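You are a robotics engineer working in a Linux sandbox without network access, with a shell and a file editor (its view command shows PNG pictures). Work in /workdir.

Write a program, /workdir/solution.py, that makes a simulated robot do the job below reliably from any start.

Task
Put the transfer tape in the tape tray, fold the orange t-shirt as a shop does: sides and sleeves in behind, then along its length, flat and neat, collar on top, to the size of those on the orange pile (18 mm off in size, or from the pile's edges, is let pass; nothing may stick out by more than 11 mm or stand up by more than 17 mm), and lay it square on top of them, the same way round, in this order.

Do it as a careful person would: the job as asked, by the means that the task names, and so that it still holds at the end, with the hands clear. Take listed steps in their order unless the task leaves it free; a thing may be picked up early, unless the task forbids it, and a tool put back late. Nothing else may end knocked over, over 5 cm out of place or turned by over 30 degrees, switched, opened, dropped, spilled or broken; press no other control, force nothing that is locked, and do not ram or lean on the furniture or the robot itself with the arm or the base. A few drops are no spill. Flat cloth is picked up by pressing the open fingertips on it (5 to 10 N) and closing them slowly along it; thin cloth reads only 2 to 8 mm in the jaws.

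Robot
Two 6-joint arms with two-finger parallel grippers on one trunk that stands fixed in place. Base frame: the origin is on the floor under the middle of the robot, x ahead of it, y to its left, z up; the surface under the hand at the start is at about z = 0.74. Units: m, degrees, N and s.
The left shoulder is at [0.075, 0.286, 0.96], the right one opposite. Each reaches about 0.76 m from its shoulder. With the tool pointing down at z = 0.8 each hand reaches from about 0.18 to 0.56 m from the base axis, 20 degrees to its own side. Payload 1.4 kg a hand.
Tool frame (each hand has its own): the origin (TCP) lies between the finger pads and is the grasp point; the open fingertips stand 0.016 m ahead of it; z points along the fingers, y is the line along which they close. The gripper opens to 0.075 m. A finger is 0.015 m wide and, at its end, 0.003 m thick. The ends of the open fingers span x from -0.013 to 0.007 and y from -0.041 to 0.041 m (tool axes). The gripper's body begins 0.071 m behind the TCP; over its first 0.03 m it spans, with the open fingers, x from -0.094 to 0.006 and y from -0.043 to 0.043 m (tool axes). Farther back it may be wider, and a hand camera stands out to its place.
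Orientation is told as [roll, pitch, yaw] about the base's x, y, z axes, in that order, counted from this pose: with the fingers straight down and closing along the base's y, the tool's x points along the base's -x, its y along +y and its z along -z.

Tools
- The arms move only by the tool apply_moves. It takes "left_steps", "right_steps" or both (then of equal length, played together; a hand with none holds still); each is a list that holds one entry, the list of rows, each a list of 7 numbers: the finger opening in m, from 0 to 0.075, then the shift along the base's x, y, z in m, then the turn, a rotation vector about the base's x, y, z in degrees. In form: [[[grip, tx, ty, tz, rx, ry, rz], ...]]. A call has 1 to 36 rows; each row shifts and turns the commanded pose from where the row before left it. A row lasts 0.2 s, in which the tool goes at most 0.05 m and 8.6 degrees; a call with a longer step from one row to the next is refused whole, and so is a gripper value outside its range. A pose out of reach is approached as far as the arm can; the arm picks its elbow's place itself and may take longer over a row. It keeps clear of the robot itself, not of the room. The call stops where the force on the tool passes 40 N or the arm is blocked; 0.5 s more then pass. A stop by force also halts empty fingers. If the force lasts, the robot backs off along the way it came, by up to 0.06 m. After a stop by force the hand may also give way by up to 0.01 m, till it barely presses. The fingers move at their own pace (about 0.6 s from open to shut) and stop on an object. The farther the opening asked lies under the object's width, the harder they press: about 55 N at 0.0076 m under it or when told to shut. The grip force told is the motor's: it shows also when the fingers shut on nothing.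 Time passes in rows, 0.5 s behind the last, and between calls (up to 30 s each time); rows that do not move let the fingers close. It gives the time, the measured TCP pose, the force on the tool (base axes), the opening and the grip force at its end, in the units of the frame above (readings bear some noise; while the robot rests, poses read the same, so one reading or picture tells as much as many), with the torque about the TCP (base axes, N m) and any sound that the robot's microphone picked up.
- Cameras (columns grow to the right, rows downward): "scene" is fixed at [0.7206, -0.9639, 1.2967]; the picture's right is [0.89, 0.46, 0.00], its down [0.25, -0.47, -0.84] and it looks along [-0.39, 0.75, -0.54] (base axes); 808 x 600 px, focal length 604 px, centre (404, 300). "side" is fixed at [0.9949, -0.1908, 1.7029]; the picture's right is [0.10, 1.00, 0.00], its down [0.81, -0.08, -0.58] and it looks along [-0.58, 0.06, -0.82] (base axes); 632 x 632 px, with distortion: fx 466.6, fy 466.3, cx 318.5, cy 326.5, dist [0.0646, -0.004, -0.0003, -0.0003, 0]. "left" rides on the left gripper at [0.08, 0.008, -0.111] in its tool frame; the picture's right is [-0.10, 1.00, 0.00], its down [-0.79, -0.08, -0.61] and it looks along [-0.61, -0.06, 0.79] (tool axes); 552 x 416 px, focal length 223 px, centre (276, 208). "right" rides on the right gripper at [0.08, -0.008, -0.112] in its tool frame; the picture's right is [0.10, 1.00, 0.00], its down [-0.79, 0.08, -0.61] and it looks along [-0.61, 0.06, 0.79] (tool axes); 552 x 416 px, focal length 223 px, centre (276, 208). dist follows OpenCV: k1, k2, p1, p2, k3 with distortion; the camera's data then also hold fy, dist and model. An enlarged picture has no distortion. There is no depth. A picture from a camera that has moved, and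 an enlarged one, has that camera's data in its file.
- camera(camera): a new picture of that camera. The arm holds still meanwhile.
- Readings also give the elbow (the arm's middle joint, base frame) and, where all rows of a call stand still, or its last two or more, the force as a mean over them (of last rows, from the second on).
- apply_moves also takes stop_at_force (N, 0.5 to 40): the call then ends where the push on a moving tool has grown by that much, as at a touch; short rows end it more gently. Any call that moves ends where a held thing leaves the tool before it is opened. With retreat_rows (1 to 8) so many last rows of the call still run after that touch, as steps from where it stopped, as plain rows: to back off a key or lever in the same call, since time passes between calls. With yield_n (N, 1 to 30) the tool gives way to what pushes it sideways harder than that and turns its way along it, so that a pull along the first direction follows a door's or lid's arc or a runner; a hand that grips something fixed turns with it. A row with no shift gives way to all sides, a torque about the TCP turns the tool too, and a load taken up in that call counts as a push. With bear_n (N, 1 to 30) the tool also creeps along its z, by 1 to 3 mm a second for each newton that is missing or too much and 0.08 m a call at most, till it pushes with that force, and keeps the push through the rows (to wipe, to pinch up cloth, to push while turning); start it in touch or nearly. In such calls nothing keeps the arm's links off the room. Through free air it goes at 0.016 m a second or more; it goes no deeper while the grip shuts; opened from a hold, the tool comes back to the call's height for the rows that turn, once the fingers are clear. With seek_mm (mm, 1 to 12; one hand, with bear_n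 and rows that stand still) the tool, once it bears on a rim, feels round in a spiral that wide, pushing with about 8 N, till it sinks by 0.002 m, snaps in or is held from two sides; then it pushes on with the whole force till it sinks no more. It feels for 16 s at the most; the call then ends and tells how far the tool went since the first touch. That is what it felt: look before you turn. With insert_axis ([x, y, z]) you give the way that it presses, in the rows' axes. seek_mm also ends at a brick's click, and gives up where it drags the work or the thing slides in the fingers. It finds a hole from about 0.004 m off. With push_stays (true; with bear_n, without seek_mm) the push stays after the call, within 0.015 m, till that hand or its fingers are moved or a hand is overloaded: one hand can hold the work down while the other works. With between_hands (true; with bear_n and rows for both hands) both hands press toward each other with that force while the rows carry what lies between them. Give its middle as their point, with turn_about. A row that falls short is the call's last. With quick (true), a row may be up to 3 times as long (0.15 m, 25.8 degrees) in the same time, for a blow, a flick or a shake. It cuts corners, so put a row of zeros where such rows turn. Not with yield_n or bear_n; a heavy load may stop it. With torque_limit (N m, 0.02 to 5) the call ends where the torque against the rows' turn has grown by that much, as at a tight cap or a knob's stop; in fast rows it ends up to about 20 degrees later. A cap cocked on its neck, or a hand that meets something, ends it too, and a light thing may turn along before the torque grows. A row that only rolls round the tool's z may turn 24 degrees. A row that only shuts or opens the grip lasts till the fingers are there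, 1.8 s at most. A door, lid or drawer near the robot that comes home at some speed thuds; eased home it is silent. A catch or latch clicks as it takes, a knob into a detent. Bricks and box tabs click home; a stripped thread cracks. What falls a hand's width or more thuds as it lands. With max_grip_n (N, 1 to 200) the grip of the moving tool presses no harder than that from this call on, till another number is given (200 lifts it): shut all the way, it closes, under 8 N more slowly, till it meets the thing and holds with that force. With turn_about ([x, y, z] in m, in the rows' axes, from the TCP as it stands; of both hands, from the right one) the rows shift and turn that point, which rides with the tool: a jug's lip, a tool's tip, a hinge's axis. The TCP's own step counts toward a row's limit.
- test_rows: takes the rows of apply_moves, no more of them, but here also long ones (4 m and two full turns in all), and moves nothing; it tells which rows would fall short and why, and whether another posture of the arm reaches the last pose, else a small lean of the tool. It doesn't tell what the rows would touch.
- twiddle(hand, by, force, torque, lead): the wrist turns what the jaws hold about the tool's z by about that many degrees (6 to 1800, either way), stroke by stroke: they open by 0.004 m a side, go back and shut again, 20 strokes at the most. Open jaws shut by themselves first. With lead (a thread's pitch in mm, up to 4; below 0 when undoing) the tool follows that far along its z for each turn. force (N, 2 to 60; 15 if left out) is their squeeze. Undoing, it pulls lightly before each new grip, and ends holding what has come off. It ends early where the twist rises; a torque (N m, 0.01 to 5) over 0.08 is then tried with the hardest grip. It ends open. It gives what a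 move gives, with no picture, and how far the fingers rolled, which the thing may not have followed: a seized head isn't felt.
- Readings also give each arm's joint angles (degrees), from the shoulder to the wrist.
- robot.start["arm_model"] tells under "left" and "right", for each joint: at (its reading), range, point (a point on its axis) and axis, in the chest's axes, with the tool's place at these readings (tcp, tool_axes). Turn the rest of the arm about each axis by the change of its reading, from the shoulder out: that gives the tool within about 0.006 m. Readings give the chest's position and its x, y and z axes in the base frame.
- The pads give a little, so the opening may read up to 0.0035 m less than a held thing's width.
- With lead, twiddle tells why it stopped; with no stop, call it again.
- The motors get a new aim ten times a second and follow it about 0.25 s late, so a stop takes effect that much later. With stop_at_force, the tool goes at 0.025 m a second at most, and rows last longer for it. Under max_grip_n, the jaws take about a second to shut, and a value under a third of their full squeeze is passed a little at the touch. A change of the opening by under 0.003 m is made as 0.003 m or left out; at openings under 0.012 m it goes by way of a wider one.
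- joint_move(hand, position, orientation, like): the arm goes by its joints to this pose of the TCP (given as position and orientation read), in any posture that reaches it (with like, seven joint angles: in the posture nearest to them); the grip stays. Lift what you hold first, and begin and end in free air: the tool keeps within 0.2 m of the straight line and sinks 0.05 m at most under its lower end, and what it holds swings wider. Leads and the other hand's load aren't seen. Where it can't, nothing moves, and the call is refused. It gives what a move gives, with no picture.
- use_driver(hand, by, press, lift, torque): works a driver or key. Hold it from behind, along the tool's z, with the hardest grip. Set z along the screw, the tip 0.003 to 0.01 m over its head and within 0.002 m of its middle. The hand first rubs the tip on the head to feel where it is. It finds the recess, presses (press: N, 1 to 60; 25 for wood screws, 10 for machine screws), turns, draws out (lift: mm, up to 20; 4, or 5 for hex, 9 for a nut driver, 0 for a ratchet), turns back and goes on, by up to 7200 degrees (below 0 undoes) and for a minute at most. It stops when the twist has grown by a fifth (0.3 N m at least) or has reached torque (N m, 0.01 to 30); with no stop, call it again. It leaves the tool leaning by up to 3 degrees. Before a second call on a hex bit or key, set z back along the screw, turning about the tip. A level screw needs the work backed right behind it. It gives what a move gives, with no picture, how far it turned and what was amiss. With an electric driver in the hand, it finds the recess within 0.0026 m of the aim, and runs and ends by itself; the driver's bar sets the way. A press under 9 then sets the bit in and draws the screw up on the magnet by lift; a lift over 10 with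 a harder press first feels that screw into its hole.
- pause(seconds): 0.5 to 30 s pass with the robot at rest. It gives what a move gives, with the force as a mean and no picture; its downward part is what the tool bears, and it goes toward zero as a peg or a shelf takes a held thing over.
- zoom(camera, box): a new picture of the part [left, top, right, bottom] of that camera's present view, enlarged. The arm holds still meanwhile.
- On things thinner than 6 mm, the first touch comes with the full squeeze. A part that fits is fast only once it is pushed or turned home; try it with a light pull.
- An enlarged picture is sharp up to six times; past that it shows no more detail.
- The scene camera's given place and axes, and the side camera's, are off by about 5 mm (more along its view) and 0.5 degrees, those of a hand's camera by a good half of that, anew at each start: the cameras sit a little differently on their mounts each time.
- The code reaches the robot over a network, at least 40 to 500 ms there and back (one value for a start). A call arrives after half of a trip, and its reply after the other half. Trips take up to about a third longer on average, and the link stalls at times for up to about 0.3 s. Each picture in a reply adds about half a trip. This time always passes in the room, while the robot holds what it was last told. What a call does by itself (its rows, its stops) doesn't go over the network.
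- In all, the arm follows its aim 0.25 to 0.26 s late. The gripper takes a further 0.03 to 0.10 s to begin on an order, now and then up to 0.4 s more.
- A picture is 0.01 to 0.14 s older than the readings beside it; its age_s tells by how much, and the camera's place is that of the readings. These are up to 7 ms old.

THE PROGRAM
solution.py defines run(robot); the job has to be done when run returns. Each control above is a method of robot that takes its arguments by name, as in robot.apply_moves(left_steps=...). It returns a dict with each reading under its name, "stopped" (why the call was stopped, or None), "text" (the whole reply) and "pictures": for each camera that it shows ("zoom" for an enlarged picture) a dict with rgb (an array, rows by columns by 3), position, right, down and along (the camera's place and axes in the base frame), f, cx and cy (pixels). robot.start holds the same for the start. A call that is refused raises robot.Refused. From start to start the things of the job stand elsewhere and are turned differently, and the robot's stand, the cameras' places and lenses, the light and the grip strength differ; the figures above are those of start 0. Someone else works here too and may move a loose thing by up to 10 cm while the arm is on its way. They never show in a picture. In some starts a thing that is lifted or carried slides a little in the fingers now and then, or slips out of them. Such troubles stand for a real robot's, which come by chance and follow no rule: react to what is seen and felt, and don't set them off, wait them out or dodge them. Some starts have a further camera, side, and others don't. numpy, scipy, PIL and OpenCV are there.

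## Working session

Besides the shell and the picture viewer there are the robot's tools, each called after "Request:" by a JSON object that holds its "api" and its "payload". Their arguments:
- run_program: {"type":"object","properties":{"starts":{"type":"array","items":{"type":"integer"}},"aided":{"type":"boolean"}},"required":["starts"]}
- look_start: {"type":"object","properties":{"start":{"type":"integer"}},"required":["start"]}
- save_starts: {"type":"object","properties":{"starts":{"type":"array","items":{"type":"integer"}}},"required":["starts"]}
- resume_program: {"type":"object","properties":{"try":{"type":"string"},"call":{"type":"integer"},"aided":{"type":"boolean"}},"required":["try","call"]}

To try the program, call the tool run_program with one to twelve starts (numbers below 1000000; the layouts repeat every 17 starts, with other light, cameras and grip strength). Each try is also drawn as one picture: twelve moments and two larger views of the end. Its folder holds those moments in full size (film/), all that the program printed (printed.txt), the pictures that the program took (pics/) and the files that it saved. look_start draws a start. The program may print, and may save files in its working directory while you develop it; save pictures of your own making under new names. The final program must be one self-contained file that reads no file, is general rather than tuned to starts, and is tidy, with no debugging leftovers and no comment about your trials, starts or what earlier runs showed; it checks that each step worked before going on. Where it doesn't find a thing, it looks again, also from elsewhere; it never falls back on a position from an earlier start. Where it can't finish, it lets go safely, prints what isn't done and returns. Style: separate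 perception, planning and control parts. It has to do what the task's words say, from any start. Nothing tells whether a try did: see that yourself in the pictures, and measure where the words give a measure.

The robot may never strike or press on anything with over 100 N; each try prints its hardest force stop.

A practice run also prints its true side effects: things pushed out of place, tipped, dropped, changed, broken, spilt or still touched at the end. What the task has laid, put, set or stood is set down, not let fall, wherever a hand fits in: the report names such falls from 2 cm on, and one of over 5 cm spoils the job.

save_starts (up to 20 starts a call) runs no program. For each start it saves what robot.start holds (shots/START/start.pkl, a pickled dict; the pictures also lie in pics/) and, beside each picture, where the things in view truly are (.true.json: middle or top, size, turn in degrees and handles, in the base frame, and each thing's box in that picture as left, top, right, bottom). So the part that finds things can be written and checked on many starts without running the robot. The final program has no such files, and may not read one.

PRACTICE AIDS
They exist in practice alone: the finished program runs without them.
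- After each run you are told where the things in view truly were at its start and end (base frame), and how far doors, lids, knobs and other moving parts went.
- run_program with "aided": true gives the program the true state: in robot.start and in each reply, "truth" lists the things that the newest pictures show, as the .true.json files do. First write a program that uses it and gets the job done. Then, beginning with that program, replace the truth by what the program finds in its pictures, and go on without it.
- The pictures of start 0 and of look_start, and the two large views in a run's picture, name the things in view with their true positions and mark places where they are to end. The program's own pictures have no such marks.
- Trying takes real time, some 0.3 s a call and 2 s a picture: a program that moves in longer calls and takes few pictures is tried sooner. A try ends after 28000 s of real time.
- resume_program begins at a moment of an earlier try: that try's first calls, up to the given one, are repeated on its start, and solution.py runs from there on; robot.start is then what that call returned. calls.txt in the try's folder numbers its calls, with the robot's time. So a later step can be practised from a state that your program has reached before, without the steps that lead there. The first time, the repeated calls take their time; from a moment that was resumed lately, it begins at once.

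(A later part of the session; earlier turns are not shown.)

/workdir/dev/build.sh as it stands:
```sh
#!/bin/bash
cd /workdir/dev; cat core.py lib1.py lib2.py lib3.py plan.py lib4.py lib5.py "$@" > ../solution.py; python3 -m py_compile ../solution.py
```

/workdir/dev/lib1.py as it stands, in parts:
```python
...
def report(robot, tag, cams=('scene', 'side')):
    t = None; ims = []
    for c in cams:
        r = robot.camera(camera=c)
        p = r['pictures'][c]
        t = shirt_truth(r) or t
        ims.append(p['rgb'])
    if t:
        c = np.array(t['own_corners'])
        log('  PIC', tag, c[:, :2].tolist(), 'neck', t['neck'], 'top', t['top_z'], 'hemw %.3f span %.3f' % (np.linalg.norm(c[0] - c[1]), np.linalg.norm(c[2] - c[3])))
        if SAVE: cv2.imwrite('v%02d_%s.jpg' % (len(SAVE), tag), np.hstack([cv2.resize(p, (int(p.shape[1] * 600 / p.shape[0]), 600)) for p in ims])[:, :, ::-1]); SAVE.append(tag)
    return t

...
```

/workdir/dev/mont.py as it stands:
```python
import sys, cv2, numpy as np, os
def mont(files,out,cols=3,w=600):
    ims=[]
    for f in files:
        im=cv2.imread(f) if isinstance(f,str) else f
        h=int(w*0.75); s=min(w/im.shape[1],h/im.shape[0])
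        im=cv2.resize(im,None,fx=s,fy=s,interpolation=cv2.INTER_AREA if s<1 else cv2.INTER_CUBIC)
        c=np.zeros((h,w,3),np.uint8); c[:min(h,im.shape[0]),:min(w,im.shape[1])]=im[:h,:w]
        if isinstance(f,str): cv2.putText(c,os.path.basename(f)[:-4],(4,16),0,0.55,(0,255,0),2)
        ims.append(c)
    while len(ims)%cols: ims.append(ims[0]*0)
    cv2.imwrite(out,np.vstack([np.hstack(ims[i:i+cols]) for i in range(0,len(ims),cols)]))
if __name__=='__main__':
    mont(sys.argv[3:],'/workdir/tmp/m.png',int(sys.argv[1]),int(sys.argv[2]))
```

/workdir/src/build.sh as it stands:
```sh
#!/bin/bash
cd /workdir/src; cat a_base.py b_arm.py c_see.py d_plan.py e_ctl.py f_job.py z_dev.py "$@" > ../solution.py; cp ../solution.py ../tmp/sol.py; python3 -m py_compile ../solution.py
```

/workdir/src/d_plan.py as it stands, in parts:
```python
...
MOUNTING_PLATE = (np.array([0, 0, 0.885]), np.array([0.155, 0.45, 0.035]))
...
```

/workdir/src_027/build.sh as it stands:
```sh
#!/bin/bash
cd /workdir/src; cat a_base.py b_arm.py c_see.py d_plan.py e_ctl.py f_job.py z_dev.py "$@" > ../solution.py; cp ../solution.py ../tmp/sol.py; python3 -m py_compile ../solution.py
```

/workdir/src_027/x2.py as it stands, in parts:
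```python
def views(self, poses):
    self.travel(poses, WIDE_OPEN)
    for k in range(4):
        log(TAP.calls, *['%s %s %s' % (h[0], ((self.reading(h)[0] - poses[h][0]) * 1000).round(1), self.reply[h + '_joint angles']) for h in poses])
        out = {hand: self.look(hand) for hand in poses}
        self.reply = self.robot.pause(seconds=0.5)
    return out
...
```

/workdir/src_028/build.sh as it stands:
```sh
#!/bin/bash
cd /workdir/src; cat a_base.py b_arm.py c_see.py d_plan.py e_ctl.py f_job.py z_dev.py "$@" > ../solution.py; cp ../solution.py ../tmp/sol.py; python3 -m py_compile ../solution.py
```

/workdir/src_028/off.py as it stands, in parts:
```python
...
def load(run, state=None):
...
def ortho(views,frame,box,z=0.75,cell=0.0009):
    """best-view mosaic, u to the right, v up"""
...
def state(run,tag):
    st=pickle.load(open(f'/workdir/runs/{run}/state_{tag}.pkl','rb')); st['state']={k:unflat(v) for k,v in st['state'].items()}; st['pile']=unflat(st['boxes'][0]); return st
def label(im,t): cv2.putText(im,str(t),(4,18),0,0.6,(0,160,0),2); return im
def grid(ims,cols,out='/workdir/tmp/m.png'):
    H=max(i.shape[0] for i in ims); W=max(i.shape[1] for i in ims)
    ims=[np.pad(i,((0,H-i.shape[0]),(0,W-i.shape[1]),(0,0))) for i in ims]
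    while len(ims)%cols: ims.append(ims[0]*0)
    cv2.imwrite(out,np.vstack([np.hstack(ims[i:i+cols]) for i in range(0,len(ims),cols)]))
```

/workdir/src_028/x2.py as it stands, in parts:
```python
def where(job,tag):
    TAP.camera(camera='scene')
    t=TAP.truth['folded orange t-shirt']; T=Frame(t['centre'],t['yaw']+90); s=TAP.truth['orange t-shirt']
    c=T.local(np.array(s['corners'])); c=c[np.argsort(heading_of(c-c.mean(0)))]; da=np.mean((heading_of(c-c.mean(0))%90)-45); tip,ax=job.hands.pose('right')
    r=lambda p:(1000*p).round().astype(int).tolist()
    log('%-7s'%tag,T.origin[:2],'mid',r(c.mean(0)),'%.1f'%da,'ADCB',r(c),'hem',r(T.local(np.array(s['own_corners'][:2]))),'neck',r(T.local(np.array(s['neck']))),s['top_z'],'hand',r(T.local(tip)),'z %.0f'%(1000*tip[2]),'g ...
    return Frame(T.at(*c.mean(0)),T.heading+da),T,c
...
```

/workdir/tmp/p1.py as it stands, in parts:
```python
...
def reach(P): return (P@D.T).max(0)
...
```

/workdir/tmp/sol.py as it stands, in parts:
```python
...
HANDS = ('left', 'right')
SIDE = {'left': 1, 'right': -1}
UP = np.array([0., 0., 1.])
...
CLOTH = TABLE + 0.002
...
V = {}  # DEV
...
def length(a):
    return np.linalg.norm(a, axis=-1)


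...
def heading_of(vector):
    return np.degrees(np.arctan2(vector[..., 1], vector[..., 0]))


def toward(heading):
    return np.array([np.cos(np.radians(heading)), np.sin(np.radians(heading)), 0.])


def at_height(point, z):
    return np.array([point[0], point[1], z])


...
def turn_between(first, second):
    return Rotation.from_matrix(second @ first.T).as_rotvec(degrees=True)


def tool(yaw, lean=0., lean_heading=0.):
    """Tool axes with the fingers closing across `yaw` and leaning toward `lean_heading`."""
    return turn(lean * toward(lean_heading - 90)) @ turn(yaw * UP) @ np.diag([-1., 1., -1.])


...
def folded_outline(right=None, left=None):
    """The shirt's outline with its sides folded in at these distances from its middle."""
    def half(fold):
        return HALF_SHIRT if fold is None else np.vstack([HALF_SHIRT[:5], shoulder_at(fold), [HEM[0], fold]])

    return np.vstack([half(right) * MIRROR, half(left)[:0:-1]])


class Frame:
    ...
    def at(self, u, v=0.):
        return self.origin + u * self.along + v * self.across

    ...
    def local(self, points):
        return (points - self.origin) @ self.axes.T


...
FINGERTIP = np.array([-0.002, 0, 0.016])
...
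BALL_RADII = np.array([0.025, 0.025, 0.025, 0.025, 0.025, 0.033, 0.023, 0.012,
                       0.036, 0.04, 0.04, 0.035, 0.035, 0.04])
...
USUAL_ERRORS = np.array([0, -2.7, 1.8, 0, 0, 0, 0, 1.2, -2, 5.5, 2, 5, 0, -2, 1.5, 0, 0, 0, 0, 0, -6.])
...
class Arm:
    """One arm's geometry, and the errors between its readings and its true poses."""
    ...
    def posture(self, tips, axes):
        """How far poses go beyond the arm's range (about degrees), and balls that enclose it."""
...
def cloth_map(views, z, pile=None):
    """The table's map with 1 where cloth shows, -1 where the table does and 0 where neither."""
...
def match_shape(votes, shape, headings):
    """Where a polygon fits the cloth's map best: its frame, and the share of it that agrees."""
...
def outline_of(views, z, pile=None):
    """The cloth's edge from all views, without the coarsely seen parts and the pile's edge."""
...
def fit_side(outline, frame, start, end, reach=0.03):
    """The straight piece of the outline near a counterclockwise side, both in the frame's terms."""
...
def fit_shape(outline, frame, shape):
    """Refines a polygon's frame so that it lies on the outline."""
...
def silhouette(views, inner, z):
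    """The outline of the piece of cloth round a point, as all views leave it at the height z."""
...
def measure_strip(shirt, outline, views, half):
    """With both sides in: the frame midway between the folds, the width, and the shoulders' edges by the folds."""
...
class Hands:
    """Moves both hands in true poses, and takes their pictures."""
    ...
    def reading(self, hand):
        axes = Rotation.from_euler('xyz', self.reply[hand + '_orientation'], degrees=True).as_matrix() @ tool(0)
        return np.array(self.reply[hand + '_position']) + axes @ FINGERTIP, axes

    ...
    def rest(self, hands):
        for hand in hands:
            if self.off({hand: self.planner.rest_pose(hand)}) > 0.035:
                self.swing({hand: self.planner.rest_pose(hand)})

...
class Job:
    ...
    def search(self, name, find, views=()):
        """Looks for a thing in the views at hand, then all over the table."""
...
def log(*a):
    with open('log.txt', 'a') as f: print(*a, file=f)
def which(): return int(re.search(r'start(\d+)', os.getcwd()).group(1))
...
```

View /workdir/tmp/m.png

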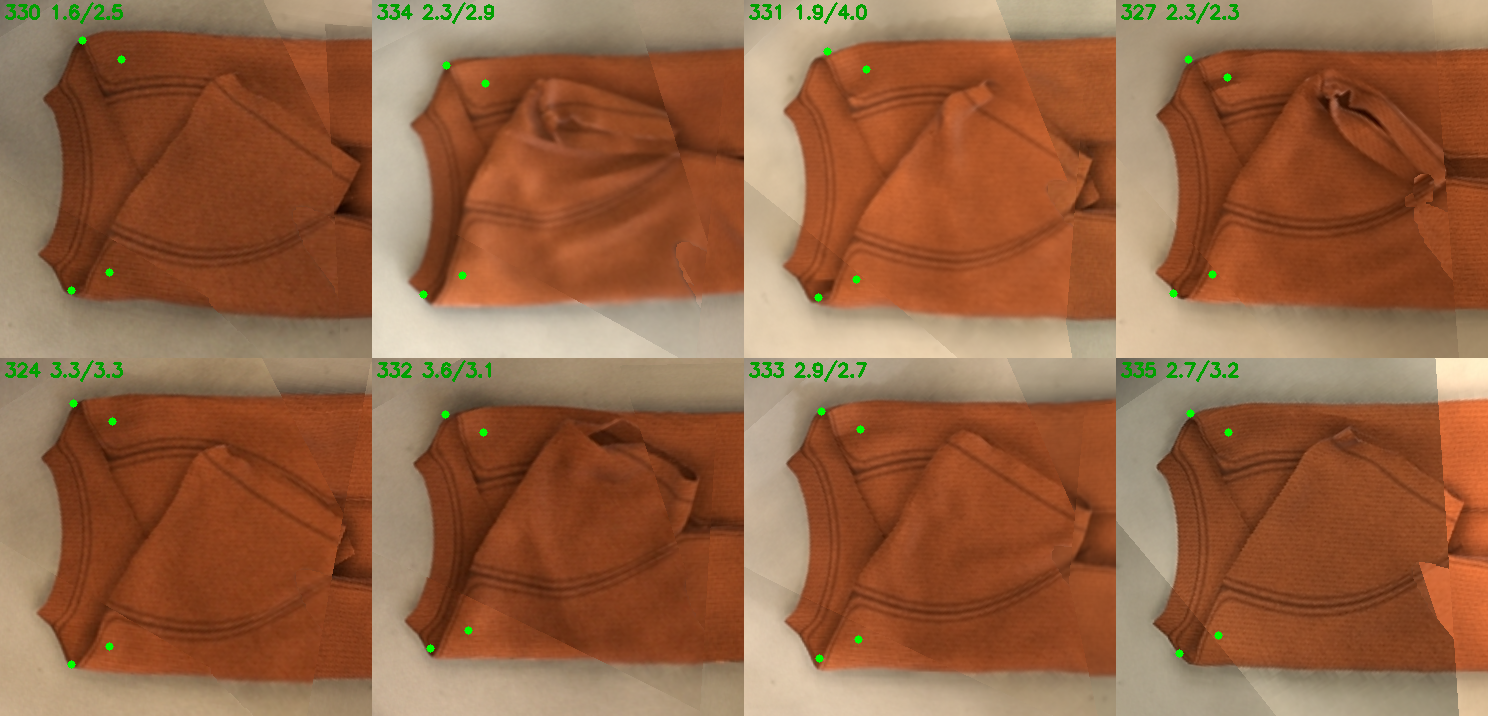

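```bash
cd /workdir; for s in 312 313 314 315 316 317 318 320 321 322 323; do echo "== $s $(head -1 runs/028_start$s/log.txt | cut -c1-150)"; grep -E "^pile|^strip|^packet|Trouble:" runs/028_start$s/log.txt | head -4| sed -E 's/\{.*//' | cut -c1-130; done; grep -n -A14 "def side_fold" src_028/d_plan.py; grep -n -A12 "def fold_second\|def fold_side" src_028/f_job.py | cut -c1-200
```

```text
== 312 {'diag': 25, 'psi': 0, 'lean': 20, 'stroke': 0.016, 'depth': 0.016, 'inset': 0.014, 'sleeve': (0.024, 0.013, 0, 0, 0, 15), 'hem': (-180, -180, 0), 'co
pile [ 0.3845 -0.545   0.742 ] 21.355998077961544 [0.2312 0.2057 0.779 ]
strip [ 0.3022 -0.3008  0.742 ] 91.90683325160666 width 0.2048 
strip [ 0.3078 -0.2287  0.742 ] 47.28786862080946 width 0.1985 
packet [ 0.3978 -0.1674  0.742 ] 48.63962529490996 turned 1.946617098518601 [0.2415 0.2163 0.765 ] [-0.1162 -0.0973]
== 313 {'diag': 25, 'psi': 0, 'lean': 20, 'stroke': 0.016, 'depth': 0.024, 'inset': 0.016, 'sleeve': (0.024, 0.013, 0, 0, 0, 15), 'hem': (-135, -205, 0), 'co
pile [ 0.3152 -0.5492  0.742 ] 7.4981216720489385 [0.2338 0.2098 0.775 ]
strip [ 0.3054 -0.3067  0.742 ] 91.76340595868709 width 0.2074 
strip [ 0.3126 -0.2083  0.742 ] 47.74700455236601 width 0.2016 
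packet [ 0.4022 -0.1285  0.742 ] 46.97120515858251 turned -1.1087148957974904 [0.2513 0.2319 0.765 ] [-0.1143 -0.1155]
== 314 {'diag': 40, 'psi': 70, 'lean': 10, 'stroke': 0, 'depth': 0.017, 'inset': 0.016, 'sleeve': (0.024, 0.013, 30, -60, 0, 15), 'hem': (-180, -180, 30), 'c
pile [ 0.3204 -0.3578  0.742 ] 7.076509602274996 [0.23   0.2075 0.771 ]
strip [ 0.2875 -0.1825  0.742 ] 90.15028400827725 width 0.1883 
strip [ 0.3056 -0.1147  0.742 ] 51.96402624285648 width 0.1925 
<run_path>.Trouble: a hand does not get to its place
== 315 {'diag': 40, 'psi': 70, 'lean': 10, 'stroke': 0.016, 'depth': 0.023, 'inset': 0.016, 'sleeve': (0.024, 0.013, 30, -60, 0, 15), 'hem': (-180, -180, 0),
pile [ 0.3438 -0.3299  0.742 ] -4.850993388143934 [0.2236 0.2003 0.778 ]
<run_path>.Trouble: the cloth slipped from the fingers
== 316 {'diag': 25, 'psi': 0, 'lean': 20, 'stroke': 0.016, 'depth': 0.016, 'inset': 0.014, 'sleeve': (0.05, 0.013, 30, -60, 0, 15), 'hem': (-135, -205, 0), '
pile [ 0.2933 -0.4492  0.742 ] -3.6178724507165043 [0.2314 0.2077 0.774 ]
strip [ 0.3096 -0.2193  0.742 ] 92.5958196847102 width 0.2154 
strip [ 0.3079 -0.13    0.742 ] 53.38873951326161 width 0.2062 
packet [ 0.3801 -0.0543  0.742 ] 51.00373586689963 turned -3.4820705642911562 [0.2512 0.2409 0.765 ] [-0.1151 -0.1194]
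== 317 {'diag': 25, 'psi': 0, 'lean': 20, 'stroke': 0.016, 'depth': 0.024, 'inset': 0.016, 'sleeve': (0.05, 0.013, 30, -60, 0, 15), 'hem': (-180, -180, 30), 
pile [ 0.285  -0.3779  0.742 ] 0.5793162382898345 [0.2303 0.2072 0.773 ]
<run_path>.Trouble: a hand does not get to its place
== 318 {'diag': 40, 'psi': 70, 'lean': 10, 'stroke': 0, 'depth': 0.017, 'inset': 0.016, 'sleeve': (0.016, 0.016, -14, 50, 0, 15), 'hem': (-180, -180, 0), 'co
pile [ 0.4057 -0.4816  0.742 ] -0.07005230320112332 [0.231  0.2071 0.775 ]
strip [ 0.2925 -0.2467  0.742 ] 89.4514374584599 width 0.2044 
strip [ 0.3007 -0.1708  0.742 ] 50.43752348522639 width 0.2044 
packet [ 0.3715 -0.099   0.742 ] 56.051894388815526 turned 5.498915353014475 [0.2349 0.2394 0.765 ] [-0.1159 -0.1094]
== 320 {'diag': 25, 'psi': 0, 'lean': 20, 'stroke': 0.016, 'depth': 0.016, 'inset': 0.014, 'sleeve': (0.05, 0.013, 30, -60, 0.012, 15), 'hem': (-180, -180, 3
pile [ 0.3097 -0.3254  0.742 ] 22.94988713805583 [0.2303 0.2082 0.773 ]
<run_path>.Trouble: the shirt does not lie as it should
== 321 {'diag': 25, 'psi': 0, 'lean': 20, 'stroke': 0.016, 'depth': 0.024, 'inset': 0.016, 'sleeve': (0.05, 0.013, 30, -60, 0.012, 15), 'hem': (-180, -180, 0
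pile [ 0.3966 -0.4853  0.742 ] -11.610306098967158 [0.2323 0.2083 0.775 ]
strip [ 0.2911 -0.2462  0.742 ] 88.69091421930898 width 0.2100 
strip [ 0.3039 -0.1933  0.742 ] 51.64836353886358 width 0.2082 
packet [ 0.405  -0.1135  0.742 ] 50.86054578195831 turned 2.2807201125304175 [0.235  0.2204 0.765 ] [-0.1056 -0.1082]
== 322 {'diag': 40, 'psi': 70, 'lean': 10, 'stroke': 0, 'depth': 0.017, 'inset': 0.016, 'sleeve': (0.016, 0.016, -14, 50, 0.012, 15), 'hem': (-135, -205, 0),
pile [ 0.2845 -0.4607  0.742 ] -10.784689550298594 [0.2322 0.2092 0.772 ]
strip [ 0.2975 -0.263   0.742 ] 90.29891146798508 width 0.2035 
strip [ 0.3054 -0.1904  0.742 ] 51.82621315647094 width 0.2033 
packet [ 0.3659 -0.1116  0.742 ] 51.177361491860694 turned 2.0544284848856478 [0.2491 0.246  0.765 ] [-0.1177 -0.1119]
== 323 {'diag': 40, 'psi': 70, 'lean': 10, 'stroke': 0.016, 'depth': 0.023, 'inset': 0.016, 'sleeve': (0.016, 0.016, -14, 50, 0.012, 15), 'hem': (-180, -180,
pile [ 0.2713 -0.5694  0.742 ] -0.8209987871302928 [0.2299 0.2048 0.778 ]
strip [ 0.2888 -0.3256  0.742 ] 92.90044734667245 width 0.1871 
strip [ 0.3105 -0.2254  0.742 ] 51.2198682979828 width 0.1931 
packet [ 0.3936 -0.1553  0.742 ] 51.75291982762525 turned -0.7158224937695508 [0.2513 0.2292 0.765 ] [-0.1105 -0.0973]
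195:    def fold_second_side(self):
196-        """Folds the other side in, by the corner of the hem and by the cuff."""
197-        half = self.width / 2
198-        fold, hem_corner, cuff = self.see_cloth(folded_outline(left=half), {'left': (0.36, -0.01), 'right': (0.12, -0.03)},
199-                                                lambda frame, outline, views: measure_open_side(frame, outline, half))
200-        log('flipped', self.shirt.origin, self.shirt.heading, 'near', self.shirt.local(fold.origin), fold.heading, 'hem', self.shirt.local(hem_corner), 'sleeve', self.shirt.local(cuff.origin))  # 
201-        truth(self.shirt)  # DEV
202-        along, inset, diag, psi, stroke, lean = V['sleeve']
203-
204-        def plan(deeper):
205-            return self.planner.fold_over(fold, {
206-                'left': (hem_corner + (0.015 + deeper) * (fold.across - fold.along), *V['hem']),
207-                'right': (cuff.at(along + deeper, inset + deeper), diag, diag + psi, lean)}, self.width)
```

```bash
cd /workdir; python3 - <<'E'
import cv2,glob,numpy as np
ims=[]
for s in (314,315,320):
    f=sorted(glob.glob(f'runs/028_start{s}/film/*.png'))[-1]; im=cv2.imread(f); ims.append(cv2.resize(im[150:500,150:700],None,fx=0.9,fy=0.9))
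cv2.imwrite('tmp/m.png',np.hstack(ims))
E
```

```text
(no output)
```

View /workdir/tmp/m.png

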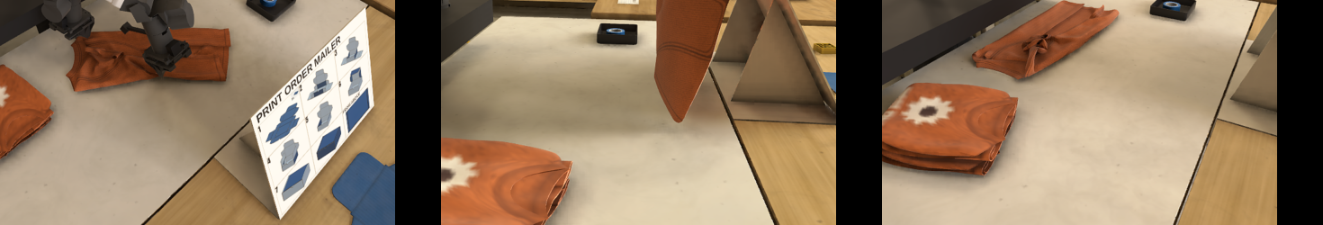

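```bash
cd /workdir/src; cat > x4.py <<'E'
def main(robot):
    hands = Hands(robot); rng = np.random.default_rng(which()); out = []
    for h in HANDS: hands.arms[h].errors = 0 * USUAL_ERRORS
    hands.rest(HANDS)
    def rows(hand, poses):
        cur = hands.reading(hand); R = []
        for tip, axes in poses:
            R.append([0.05, *((tip - axes @ FINGERTIP) - (cur[0] - cur[1] @ FINGERTIP)), *turn_between(cur[1], axes)]); cur = (tip, axes)
        return [np.array(R).tolist()]
    for i in range(700):
        hand = 'right' if i % 3 else 'left'; base = hands.arms[hand].base
        near = i % 2
        if near: tip = np.array([rng.uniform(0.14, 0.24), SIDE[hand] * rng.uniform(0.1, 0.56), rng.uniform(0.75, 0.87)])
        else: tip = at_height(base + rng.uniform(0.48, 0.62) * toward(rng.uniform(-45, 45)), rng.uniform(0.75, 0.85))
        az = heading_of(tip - base); yaw = az + rng.uniform(-100, 100); lean = rng.uniform(0, 25); lh = (180 if near else az) + rng.uniform(-60, 60)
        axes = tool(yaw, lean, lh); mid = (at_height(base + 0.3 * toward(az * (0.5 if near else 1)), 0.86), tool(az * 0.5 + 0.5 * yaw)); mid2 = (at_height(tip + [0.09 * near, 0, 0] - 0.09 * (1 - near) * toward(az), tip[2]), axes)
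        try: r = robot.test_rows(**{hand + '_steps': rows(hand, [mid, mid2, (tip, axes)])})
        except robot.Refused as e: log('refused', e); continue
        out.append((hand, tip, axes, r['text']))
    pickle.dump((out, {h: a.base for h, a in hands.arms.items()}), open('reach.pkl', 'wb'))
E
./build.sh x4.py
```

```text
(no output)
```

Request:
{"api": "run_program", "payload": {"starts": [333], "aided": true}}

```text
start 333: the program ran to its end; ended at 90 s after 702 calls; force stops 0; side effects: none; picture: runs/032_start333/film.png
truly, at the start (base frame, m): transfer tape middle [0.537, -0.424, 0.75], turned -27.0 degrees; tape tray top [0.5, 0.4, 0.744], turned -90.0 degrees; orange t-shirt middle [0.416, 0.002, 0.742], its own corners (two of the hem, then the upper outer ends) [[0.653, -0.209, 0.742], [0.695, 0.153, 0.743], [0.322, 0.289, 0.743], [0.259, -0.256, 0.743]], the middle of its top edge [0.194, 0.028, 0.742], 100% lying open; tape tray middle [0.5, 0.4, 0.754], turned -90.0 degrees; folded orange t-shirt middle [0.291, -0.441, 0.771], turned -93.0 degrees; folded orange t-shirt middle [0.289, -0.453, 0.75], turned -96.0 degrees
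truly, at the end (base frame, m): transfer tape middle [0.537, -0.424, 0.75], turned -27.0 degrees; tape tray top [0.5, 0.4, 0.744], turned -90.0 degrees; orange t-shirt middle [0.416, 0.002, 0.742], its own corners (two of the hem, then the upper outer ends) [[0.653, -0.209, 0.742], [0.695, 0.153, 0.743], [0.322, 0.289, 0.743], [0.259, -0.256, 0.743]], the middle of its top edge [0.194, 0.028, 0.742], 100% lying open; folded orange t-shirt middle [0.291, -0.441, 0.771], turned -93.0 degrees; folded orange t-shirt middle [0.289, -0.453, 0.75], turned -96.0 degrees; tape tray middle [0.5, 0.4, 0.754], turned -90.0 degrees
```

```bash
cd /workdir; cat > tmp/w5.py <<'E'
import sys,re; sys.path.insert(0,'/workdir/src')
from off import *
from collections import Counter
out,bases=pickle.load(open('runs/032_start333/reach.pkl','rb'))
print(out[0][3][:400]); print(out[1][3][:400]); print(bases)
R=[]
for hand,tip,axes,text in out:
    arm=Arm(bases[hand]); arm.errors=0*USUAL_ERRORS
    beyond,balls=arm.posture(tip[None],axes[None]); b=balls[0]
    plate=length(np.maximum(np.abs(b-MOUNTING_PLATE[0])-MOUNTING_PLATE[1],0))-BALL_RADII
    col=(length(np.maximum(np.abs(b-arm.base)-0.04*UP,0))-BALL_RADII)[:10]
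    m=re.search(r'row (\d): ([^;]*)',text); why=(m.group(1),re.sub(r'\(.*','',m.group(2))[:40]) if m else ('','ok')
    R.append((tip[0]<0.25,why,0.5+beyond[0,0]/500,plate.min(),plate.argmin(),col.min(),beyond[0,2:].max()))
print(Counter((r[0],r[1]) for r in R))
far=[r for r in R if not r[0] and r[6]<0 and r[1][0] in ('','3')]
for lo in np.arange(0.48,0.53,0.005): 
    x=[r[1][1]=='ok' for r in far if lo<=r[2]<lo+0.005]; print('span %.3f'%lo,sum(x),len(x))
near=[r for r in R if r[0] and r[6]<0 and r[1][0] in ('','3')]
for lo in np.arange(-0.02,0.05,0.005):
    x=[r for r in near if lo<=r[3]<lo+0.005]; print('plate %.3f'%lo,sum(r[1][1]=='ok' for r in x),len(x),[(int(r[4]),round(float(r[5]),3),r[1][1][14:24]) for r in x if r[1][1]!='ok' and lo>0.004])
E
python3 tmp/w5.py
```

```text
every row is in reach
every row is in reach
{'left': array([0.0601, 0.3   , 0.9602]), 'right': array([ 0.0599, -0.3   ,  0.9602])}
Counter({(np.True_, ('', 'ok')): 197, (np.False_, ('', 'ok')): 184, (np.True_, ('3', "the arm would meet the robot's body")): 145, (np.False_, ('3', "the arm can't take that pose from this p")): 127, (np.False_, ('3', 'joint 4 at its end ')): 29, (np.False_, ('2', 'joint 4 at its end ')): 7, (np.True_, ('2', "the arm would meet the robot's body")): 5, (np.False_, ('2', "the arm can't take that pose from this p")): 3, (np.True_, ('2', 'joint 4 at its end ')): 2, (np.True_, ('2', 'joint 6 at its end ')): 1})
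span 0.480 16 16
span 0.485 14 14
span 0.490 6 6
span 0.495 8 8
span 0.500 7 7
span 0.505 15 15
span 0.510 14 14
span 0.515 13 14
span 0.520 0 5
span 0.525 0 10
span 0.530 0 12
plate -0.020 4 16 []
plate -0.015 3 16 []
plate -0.010 3 16 []
plate -0.005 9 23 []
plate 0.000 10 21 []
plate 0.005 11 17 [(3, 0.119, 'meet the r'), (3, 0.156, 'meet the r'), (2, 0.138, 'meet the r'), (0, 0.104, 'meet the r'), (0, 0.045, 'meet the r'), (6, 0.061, 'meet the r')]
plate 0.010 15 20 [(6, 0.133, 'meet the r'), (0, 0.074, 'meet the r'), (6, 0.098, 'meet the r'), (3, 0.124, 'meet the r'), (4, 0.158, 'meet the r')]
plate 0.015 13 21 [(4, 0.085, 'meet the r'), (0, 0.115, 'meet the r'), (3, 0.12, 'meet the r'), (3, 0.142, 'meet the r'), (4, 0.125, 'meet the r'), (6, 0.172, 'meet the r'), (0, 0.047, 'meet the r'), (6, 0.064, 'meet the r')]
plate 0.020 14 16 [(4, 0.095, 'meet the r'), (0, 0.171, 'meet the r')]
plate 0.025 14 16 [(6, 0.124, 'meet the r'), (4, 0.109, 'meet the r')]
plate 0.030 8 9 [(3, 0.163, 'meet the r')]
plate 0.035 17 17 []
plate 0.040 13 13 []
plate 0.045 9 9 []
plate 0.050 8 8 []
```

```bash
cd /workdir; cat > tmp/w6.py <<'E'
import sys,re; sys.path.insert(0,'/workdir/src')
from off import *
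from scipy.optimize import minimize
out,bases=pickle.load(open('runs/032_start333/reach.pkl','rb'))
B=[];Y=[];T=[]
for hand,tip,axes,text in out:
    arm=Arm(bases[hand]); arm.errors=0*USUAL_ERRORS
    beyond,balls=arm.posture(tip[None],axes[None])
    if tip[0]<0.25 and ('every' in text or re.search(r'row 3: the arm would meet',text)): B.append(balls[0]); Y.append('every' in text); T.append((tip,axes))
B=np.array(B);Y=np.array(Y)
def clear(p):
    x,y,lo,hi=p[:4]; c=np.array([0,0,(lo+hi)/2]); h=np.array([x,y,(hi-lo)/2]); q=np.abs(B-c)-h
    return (length(np.maximum(q,0))+np.minimum(q.max(-1),0)-BALL_RADII-p[4:]).min(1)
p0=np.r_[0.155,0.45,0.85,0.92,np.zeros(len(BALL_RADII))]
def cost(p,s): return np.logaddexp(0,-np.where(Y,1,-1)*clear(p)/s).sum()+(((p-p0)/np.r_[[0.03]*4,[0.008]*len(BALL_RADII)])**2).sum()/2
p=p0
for s in (0.008,0.004,0.002): p=minimize(cost,p,args=(s,),method='Powell').x
print(p.round(3)); c=clear(p); print('blocked with clearance',np.sort(c[~Y])[-8:].round(3),'ok with',np.sort(c[Y])[:8].round(3))
E
python3 tmp/w6.py
```

```text
[ 0.18   0.434  0.87   0.871  0.011  0.     0.     0.003  0.005 -0.    -0.009 -0.     0.    -0.     0.    -0.    -0.    -0.   ]
blocked with clearance [0.004 0.004 0.005 0.007 0.008 0.017 0.02  0.026] ok with [-0.02  -0.017 -0.014 -0.009 -0.008 -0.007 -0.006 -0.005]
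```

```bash
cd /workdir; cat tmp/t5.py; cat > tmp/w7.py <<'E'
import sys; sys.path.insert(0,'/workdir/src')
from off import *
sol.V.update(less=0.003,inset=0.014); sol.log=lambda *a:None
ims=[]
for s in (325,328,329):
    run='031_start%d'%s; arms,views=load(run,'fold_second_side'); st=state(run,'fold_second_side'); vs=views[-10:]
    pile=st['pile']; half=(pile.width-0.003)/2; shape=folded_outline(half,half)
    frame,agr=match_shape(cloth_map(vs,CLOTH,pile),shape,np.arange(30,120,3))
    outline=outline_of(vs,CLOTH+0.002,pile); sh=fit_shape(outline,frame,shape)
    box=(-0.08,0.42,-0.16,0.16); im=ortho(vs,sh,box,0.746,0.001)
    for n,col in ((10,(255,0,0)),(4,(0,255,0))):
        o=silhouette(vs[:n],sh.at(0.1),CLOTH+0.004)
        for p in sh.local(o.points): cv2.circle(im,(int((p[0]-box[0])/0.001),int((box[3]-p[1])/0.001)),1 if n==4 else 2,col,-1)
    ims.append(label(im,s))
grid(ims,3)
E
python3 tmp/w7.py
```

```text
import sys; sys.path.insert(0,'/workdir/tmp')
from t4 import *
sol.log=lambda *a:None
rect=rectangle(-.117,.117,-.105,.105)
for i,k in enumerate(range(8,17)):
    variants(i%12)
    P,sh,tape=layout(k); t0=time.time(); out=[]
    paths,e=P.spin(Cloth(sh,SHIRT,None)); fr=Frame(Frame(e.at(.23),92).at(-.23),92)
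    paths,laid=P.flip(fr,0.102)
    laid=Frame(laid.at(0,0.01),90); fold=Frame(laid.at(0,0.102),90); cuff=Frame(laid.at(0.102,-0.286),90+32)
    p=P.side_fold(fold,laid.at(0.484,-0.182),cuff,0.204,0); out.append(P.last); yaw=heading_of(p['right'][0][1][:,1])-180
    paths,strip=P.strip_slide(Cloth(laid,folded_outline(.1,.1),None)); strip=Frame(strip.at(0.008,-0.012),strip.heading+3.5)
    g={'left':(0.03,0.081),'right':(0.024,-0.081)}
    p=P.collar_lift(strip,g); out.append(P.last)
    hem=Frame(strip.at(0.205,-0.01),strip.heading)
    P.collar_lay(hem,g); out.append(P.last)
    pk=Box(Frame(hem.at(-0.122),hem.heading),0.244,0.212,0.77,rect)
    paths,f=P.packet_slide(pk)
    P.drag(pk._replace(frame=f),0); out.append(P.last)
    for d in DIAGONALS:
        F=Frame(P.pile.frame.at(*-0.015*d),P.pile.frame.heading); P.tug(F,F.world(corners_of(rect)),0); out.append(P.last)
    print(k,'%.0f'%yaw,*['%.1f%s'%(x[0],x[1].astype(int).tolist()) for x in out],'%.1fs'%(time.time()-t0))
```

View /workdir/tmp/m.png

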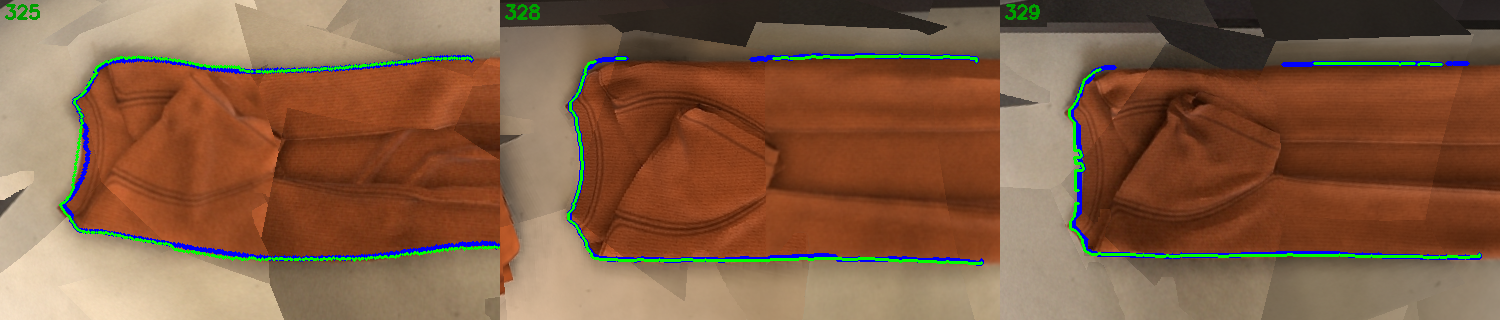

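```bash
cd /workdir; cp -r src src_031; cat > tmp/w8.py <<'E'
import sys; sys.path.insert(0,'/workdir/src')
from off import *
sol.V.update(less=0.003,inset=0.014); sol.log=lambda *a:None
for s in (324,327,330,331,332,333,334,335):
    run='031_start%d'%s; arms,views=load(run,'fold_second_side'); st=state(run,'fold_second_side')
    i=next(i for i,v in enumerate(views) if v.call>st['calls'] and v.gap<0.01); vs=views[i-6:i-2]
    if s==333: vs=views[i-4:i]
    pile=st['pile']; half=(pile.width-0.003)/2; shape=folded_outline(half,half)
    frame,agr=match_shape(cloth_map(vs,CLOTH,pile),shape,np.arange(30,120,3))
    try:
        outline=outline_of(vs,CLOTH+0.002,pile); sh=fit_shape(outline,frame,shape)
        strip,w,S=measure_strip(sh,outline,vs,half)
    except Trouble: continue
    o=[]
    for hand,side in SIDE.items():
        v=fit_side(outline,strip,*[(0.03,side*half),(0.09,side*half)][::-side],0.04).point[1]-side*0.014
        local=strip.local(outline.points); near=(np.abs(local[:,1]-v)<0.005)&(outline.normals@strip.along<-0.3)
        o.append((1000*np.r_[S[hand],v-S[hand][1],np.percentile(local[near,0],[50,75])-S[hand][0]]).round(1).tolist()+[int(near.sum())])
    print(s,o)
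E
python3 tmp/w8.py
```

```text
324 [[7.9, 86.7, 1.0, -1.2, 0.5, 12], [6.3, -83.1, -1.9, -0.2, 0.2, 10]]
327 [[7.2, 77.3, 1.0, 1.8, 4.1, 11], [-2.9, -73.8, -0.5, -0.6, 1.4, 10]]
330 [[10.5, 90.0, 0.3, -1.5, 0.6, 14], [2.4, -72.2, -2.4, 0.4, 0.9, 9]]
331 [[11.0, 82.4, 0.7, -1.6, 0.9, 9], [4.5, -76.8, -1.0, -1.8, -0.7, 14]]
332 [[7.8, 78.9, 0.2, 0.2, 1.9, 8], [-2.8, -72.0, -2.6, -1.6, -0.3, 14]]
333 [[7.7, 81.5, 0.7, -0.8, 0.5, 10], [6.5, -78.7, -0.4, -1.7, -0.6, 11]]
334 [[8.8, 72.9, 1.1, -1.2, 0.2, 10], [-7.5, -74.5, -3.3, -0.8, 1.8, 14]]
335 [[8.4, 79.5, 1.3, -0.6, 2.1, 11], [1.1, -75.7, -1.5, -0.4, 1.0, 8]]
```

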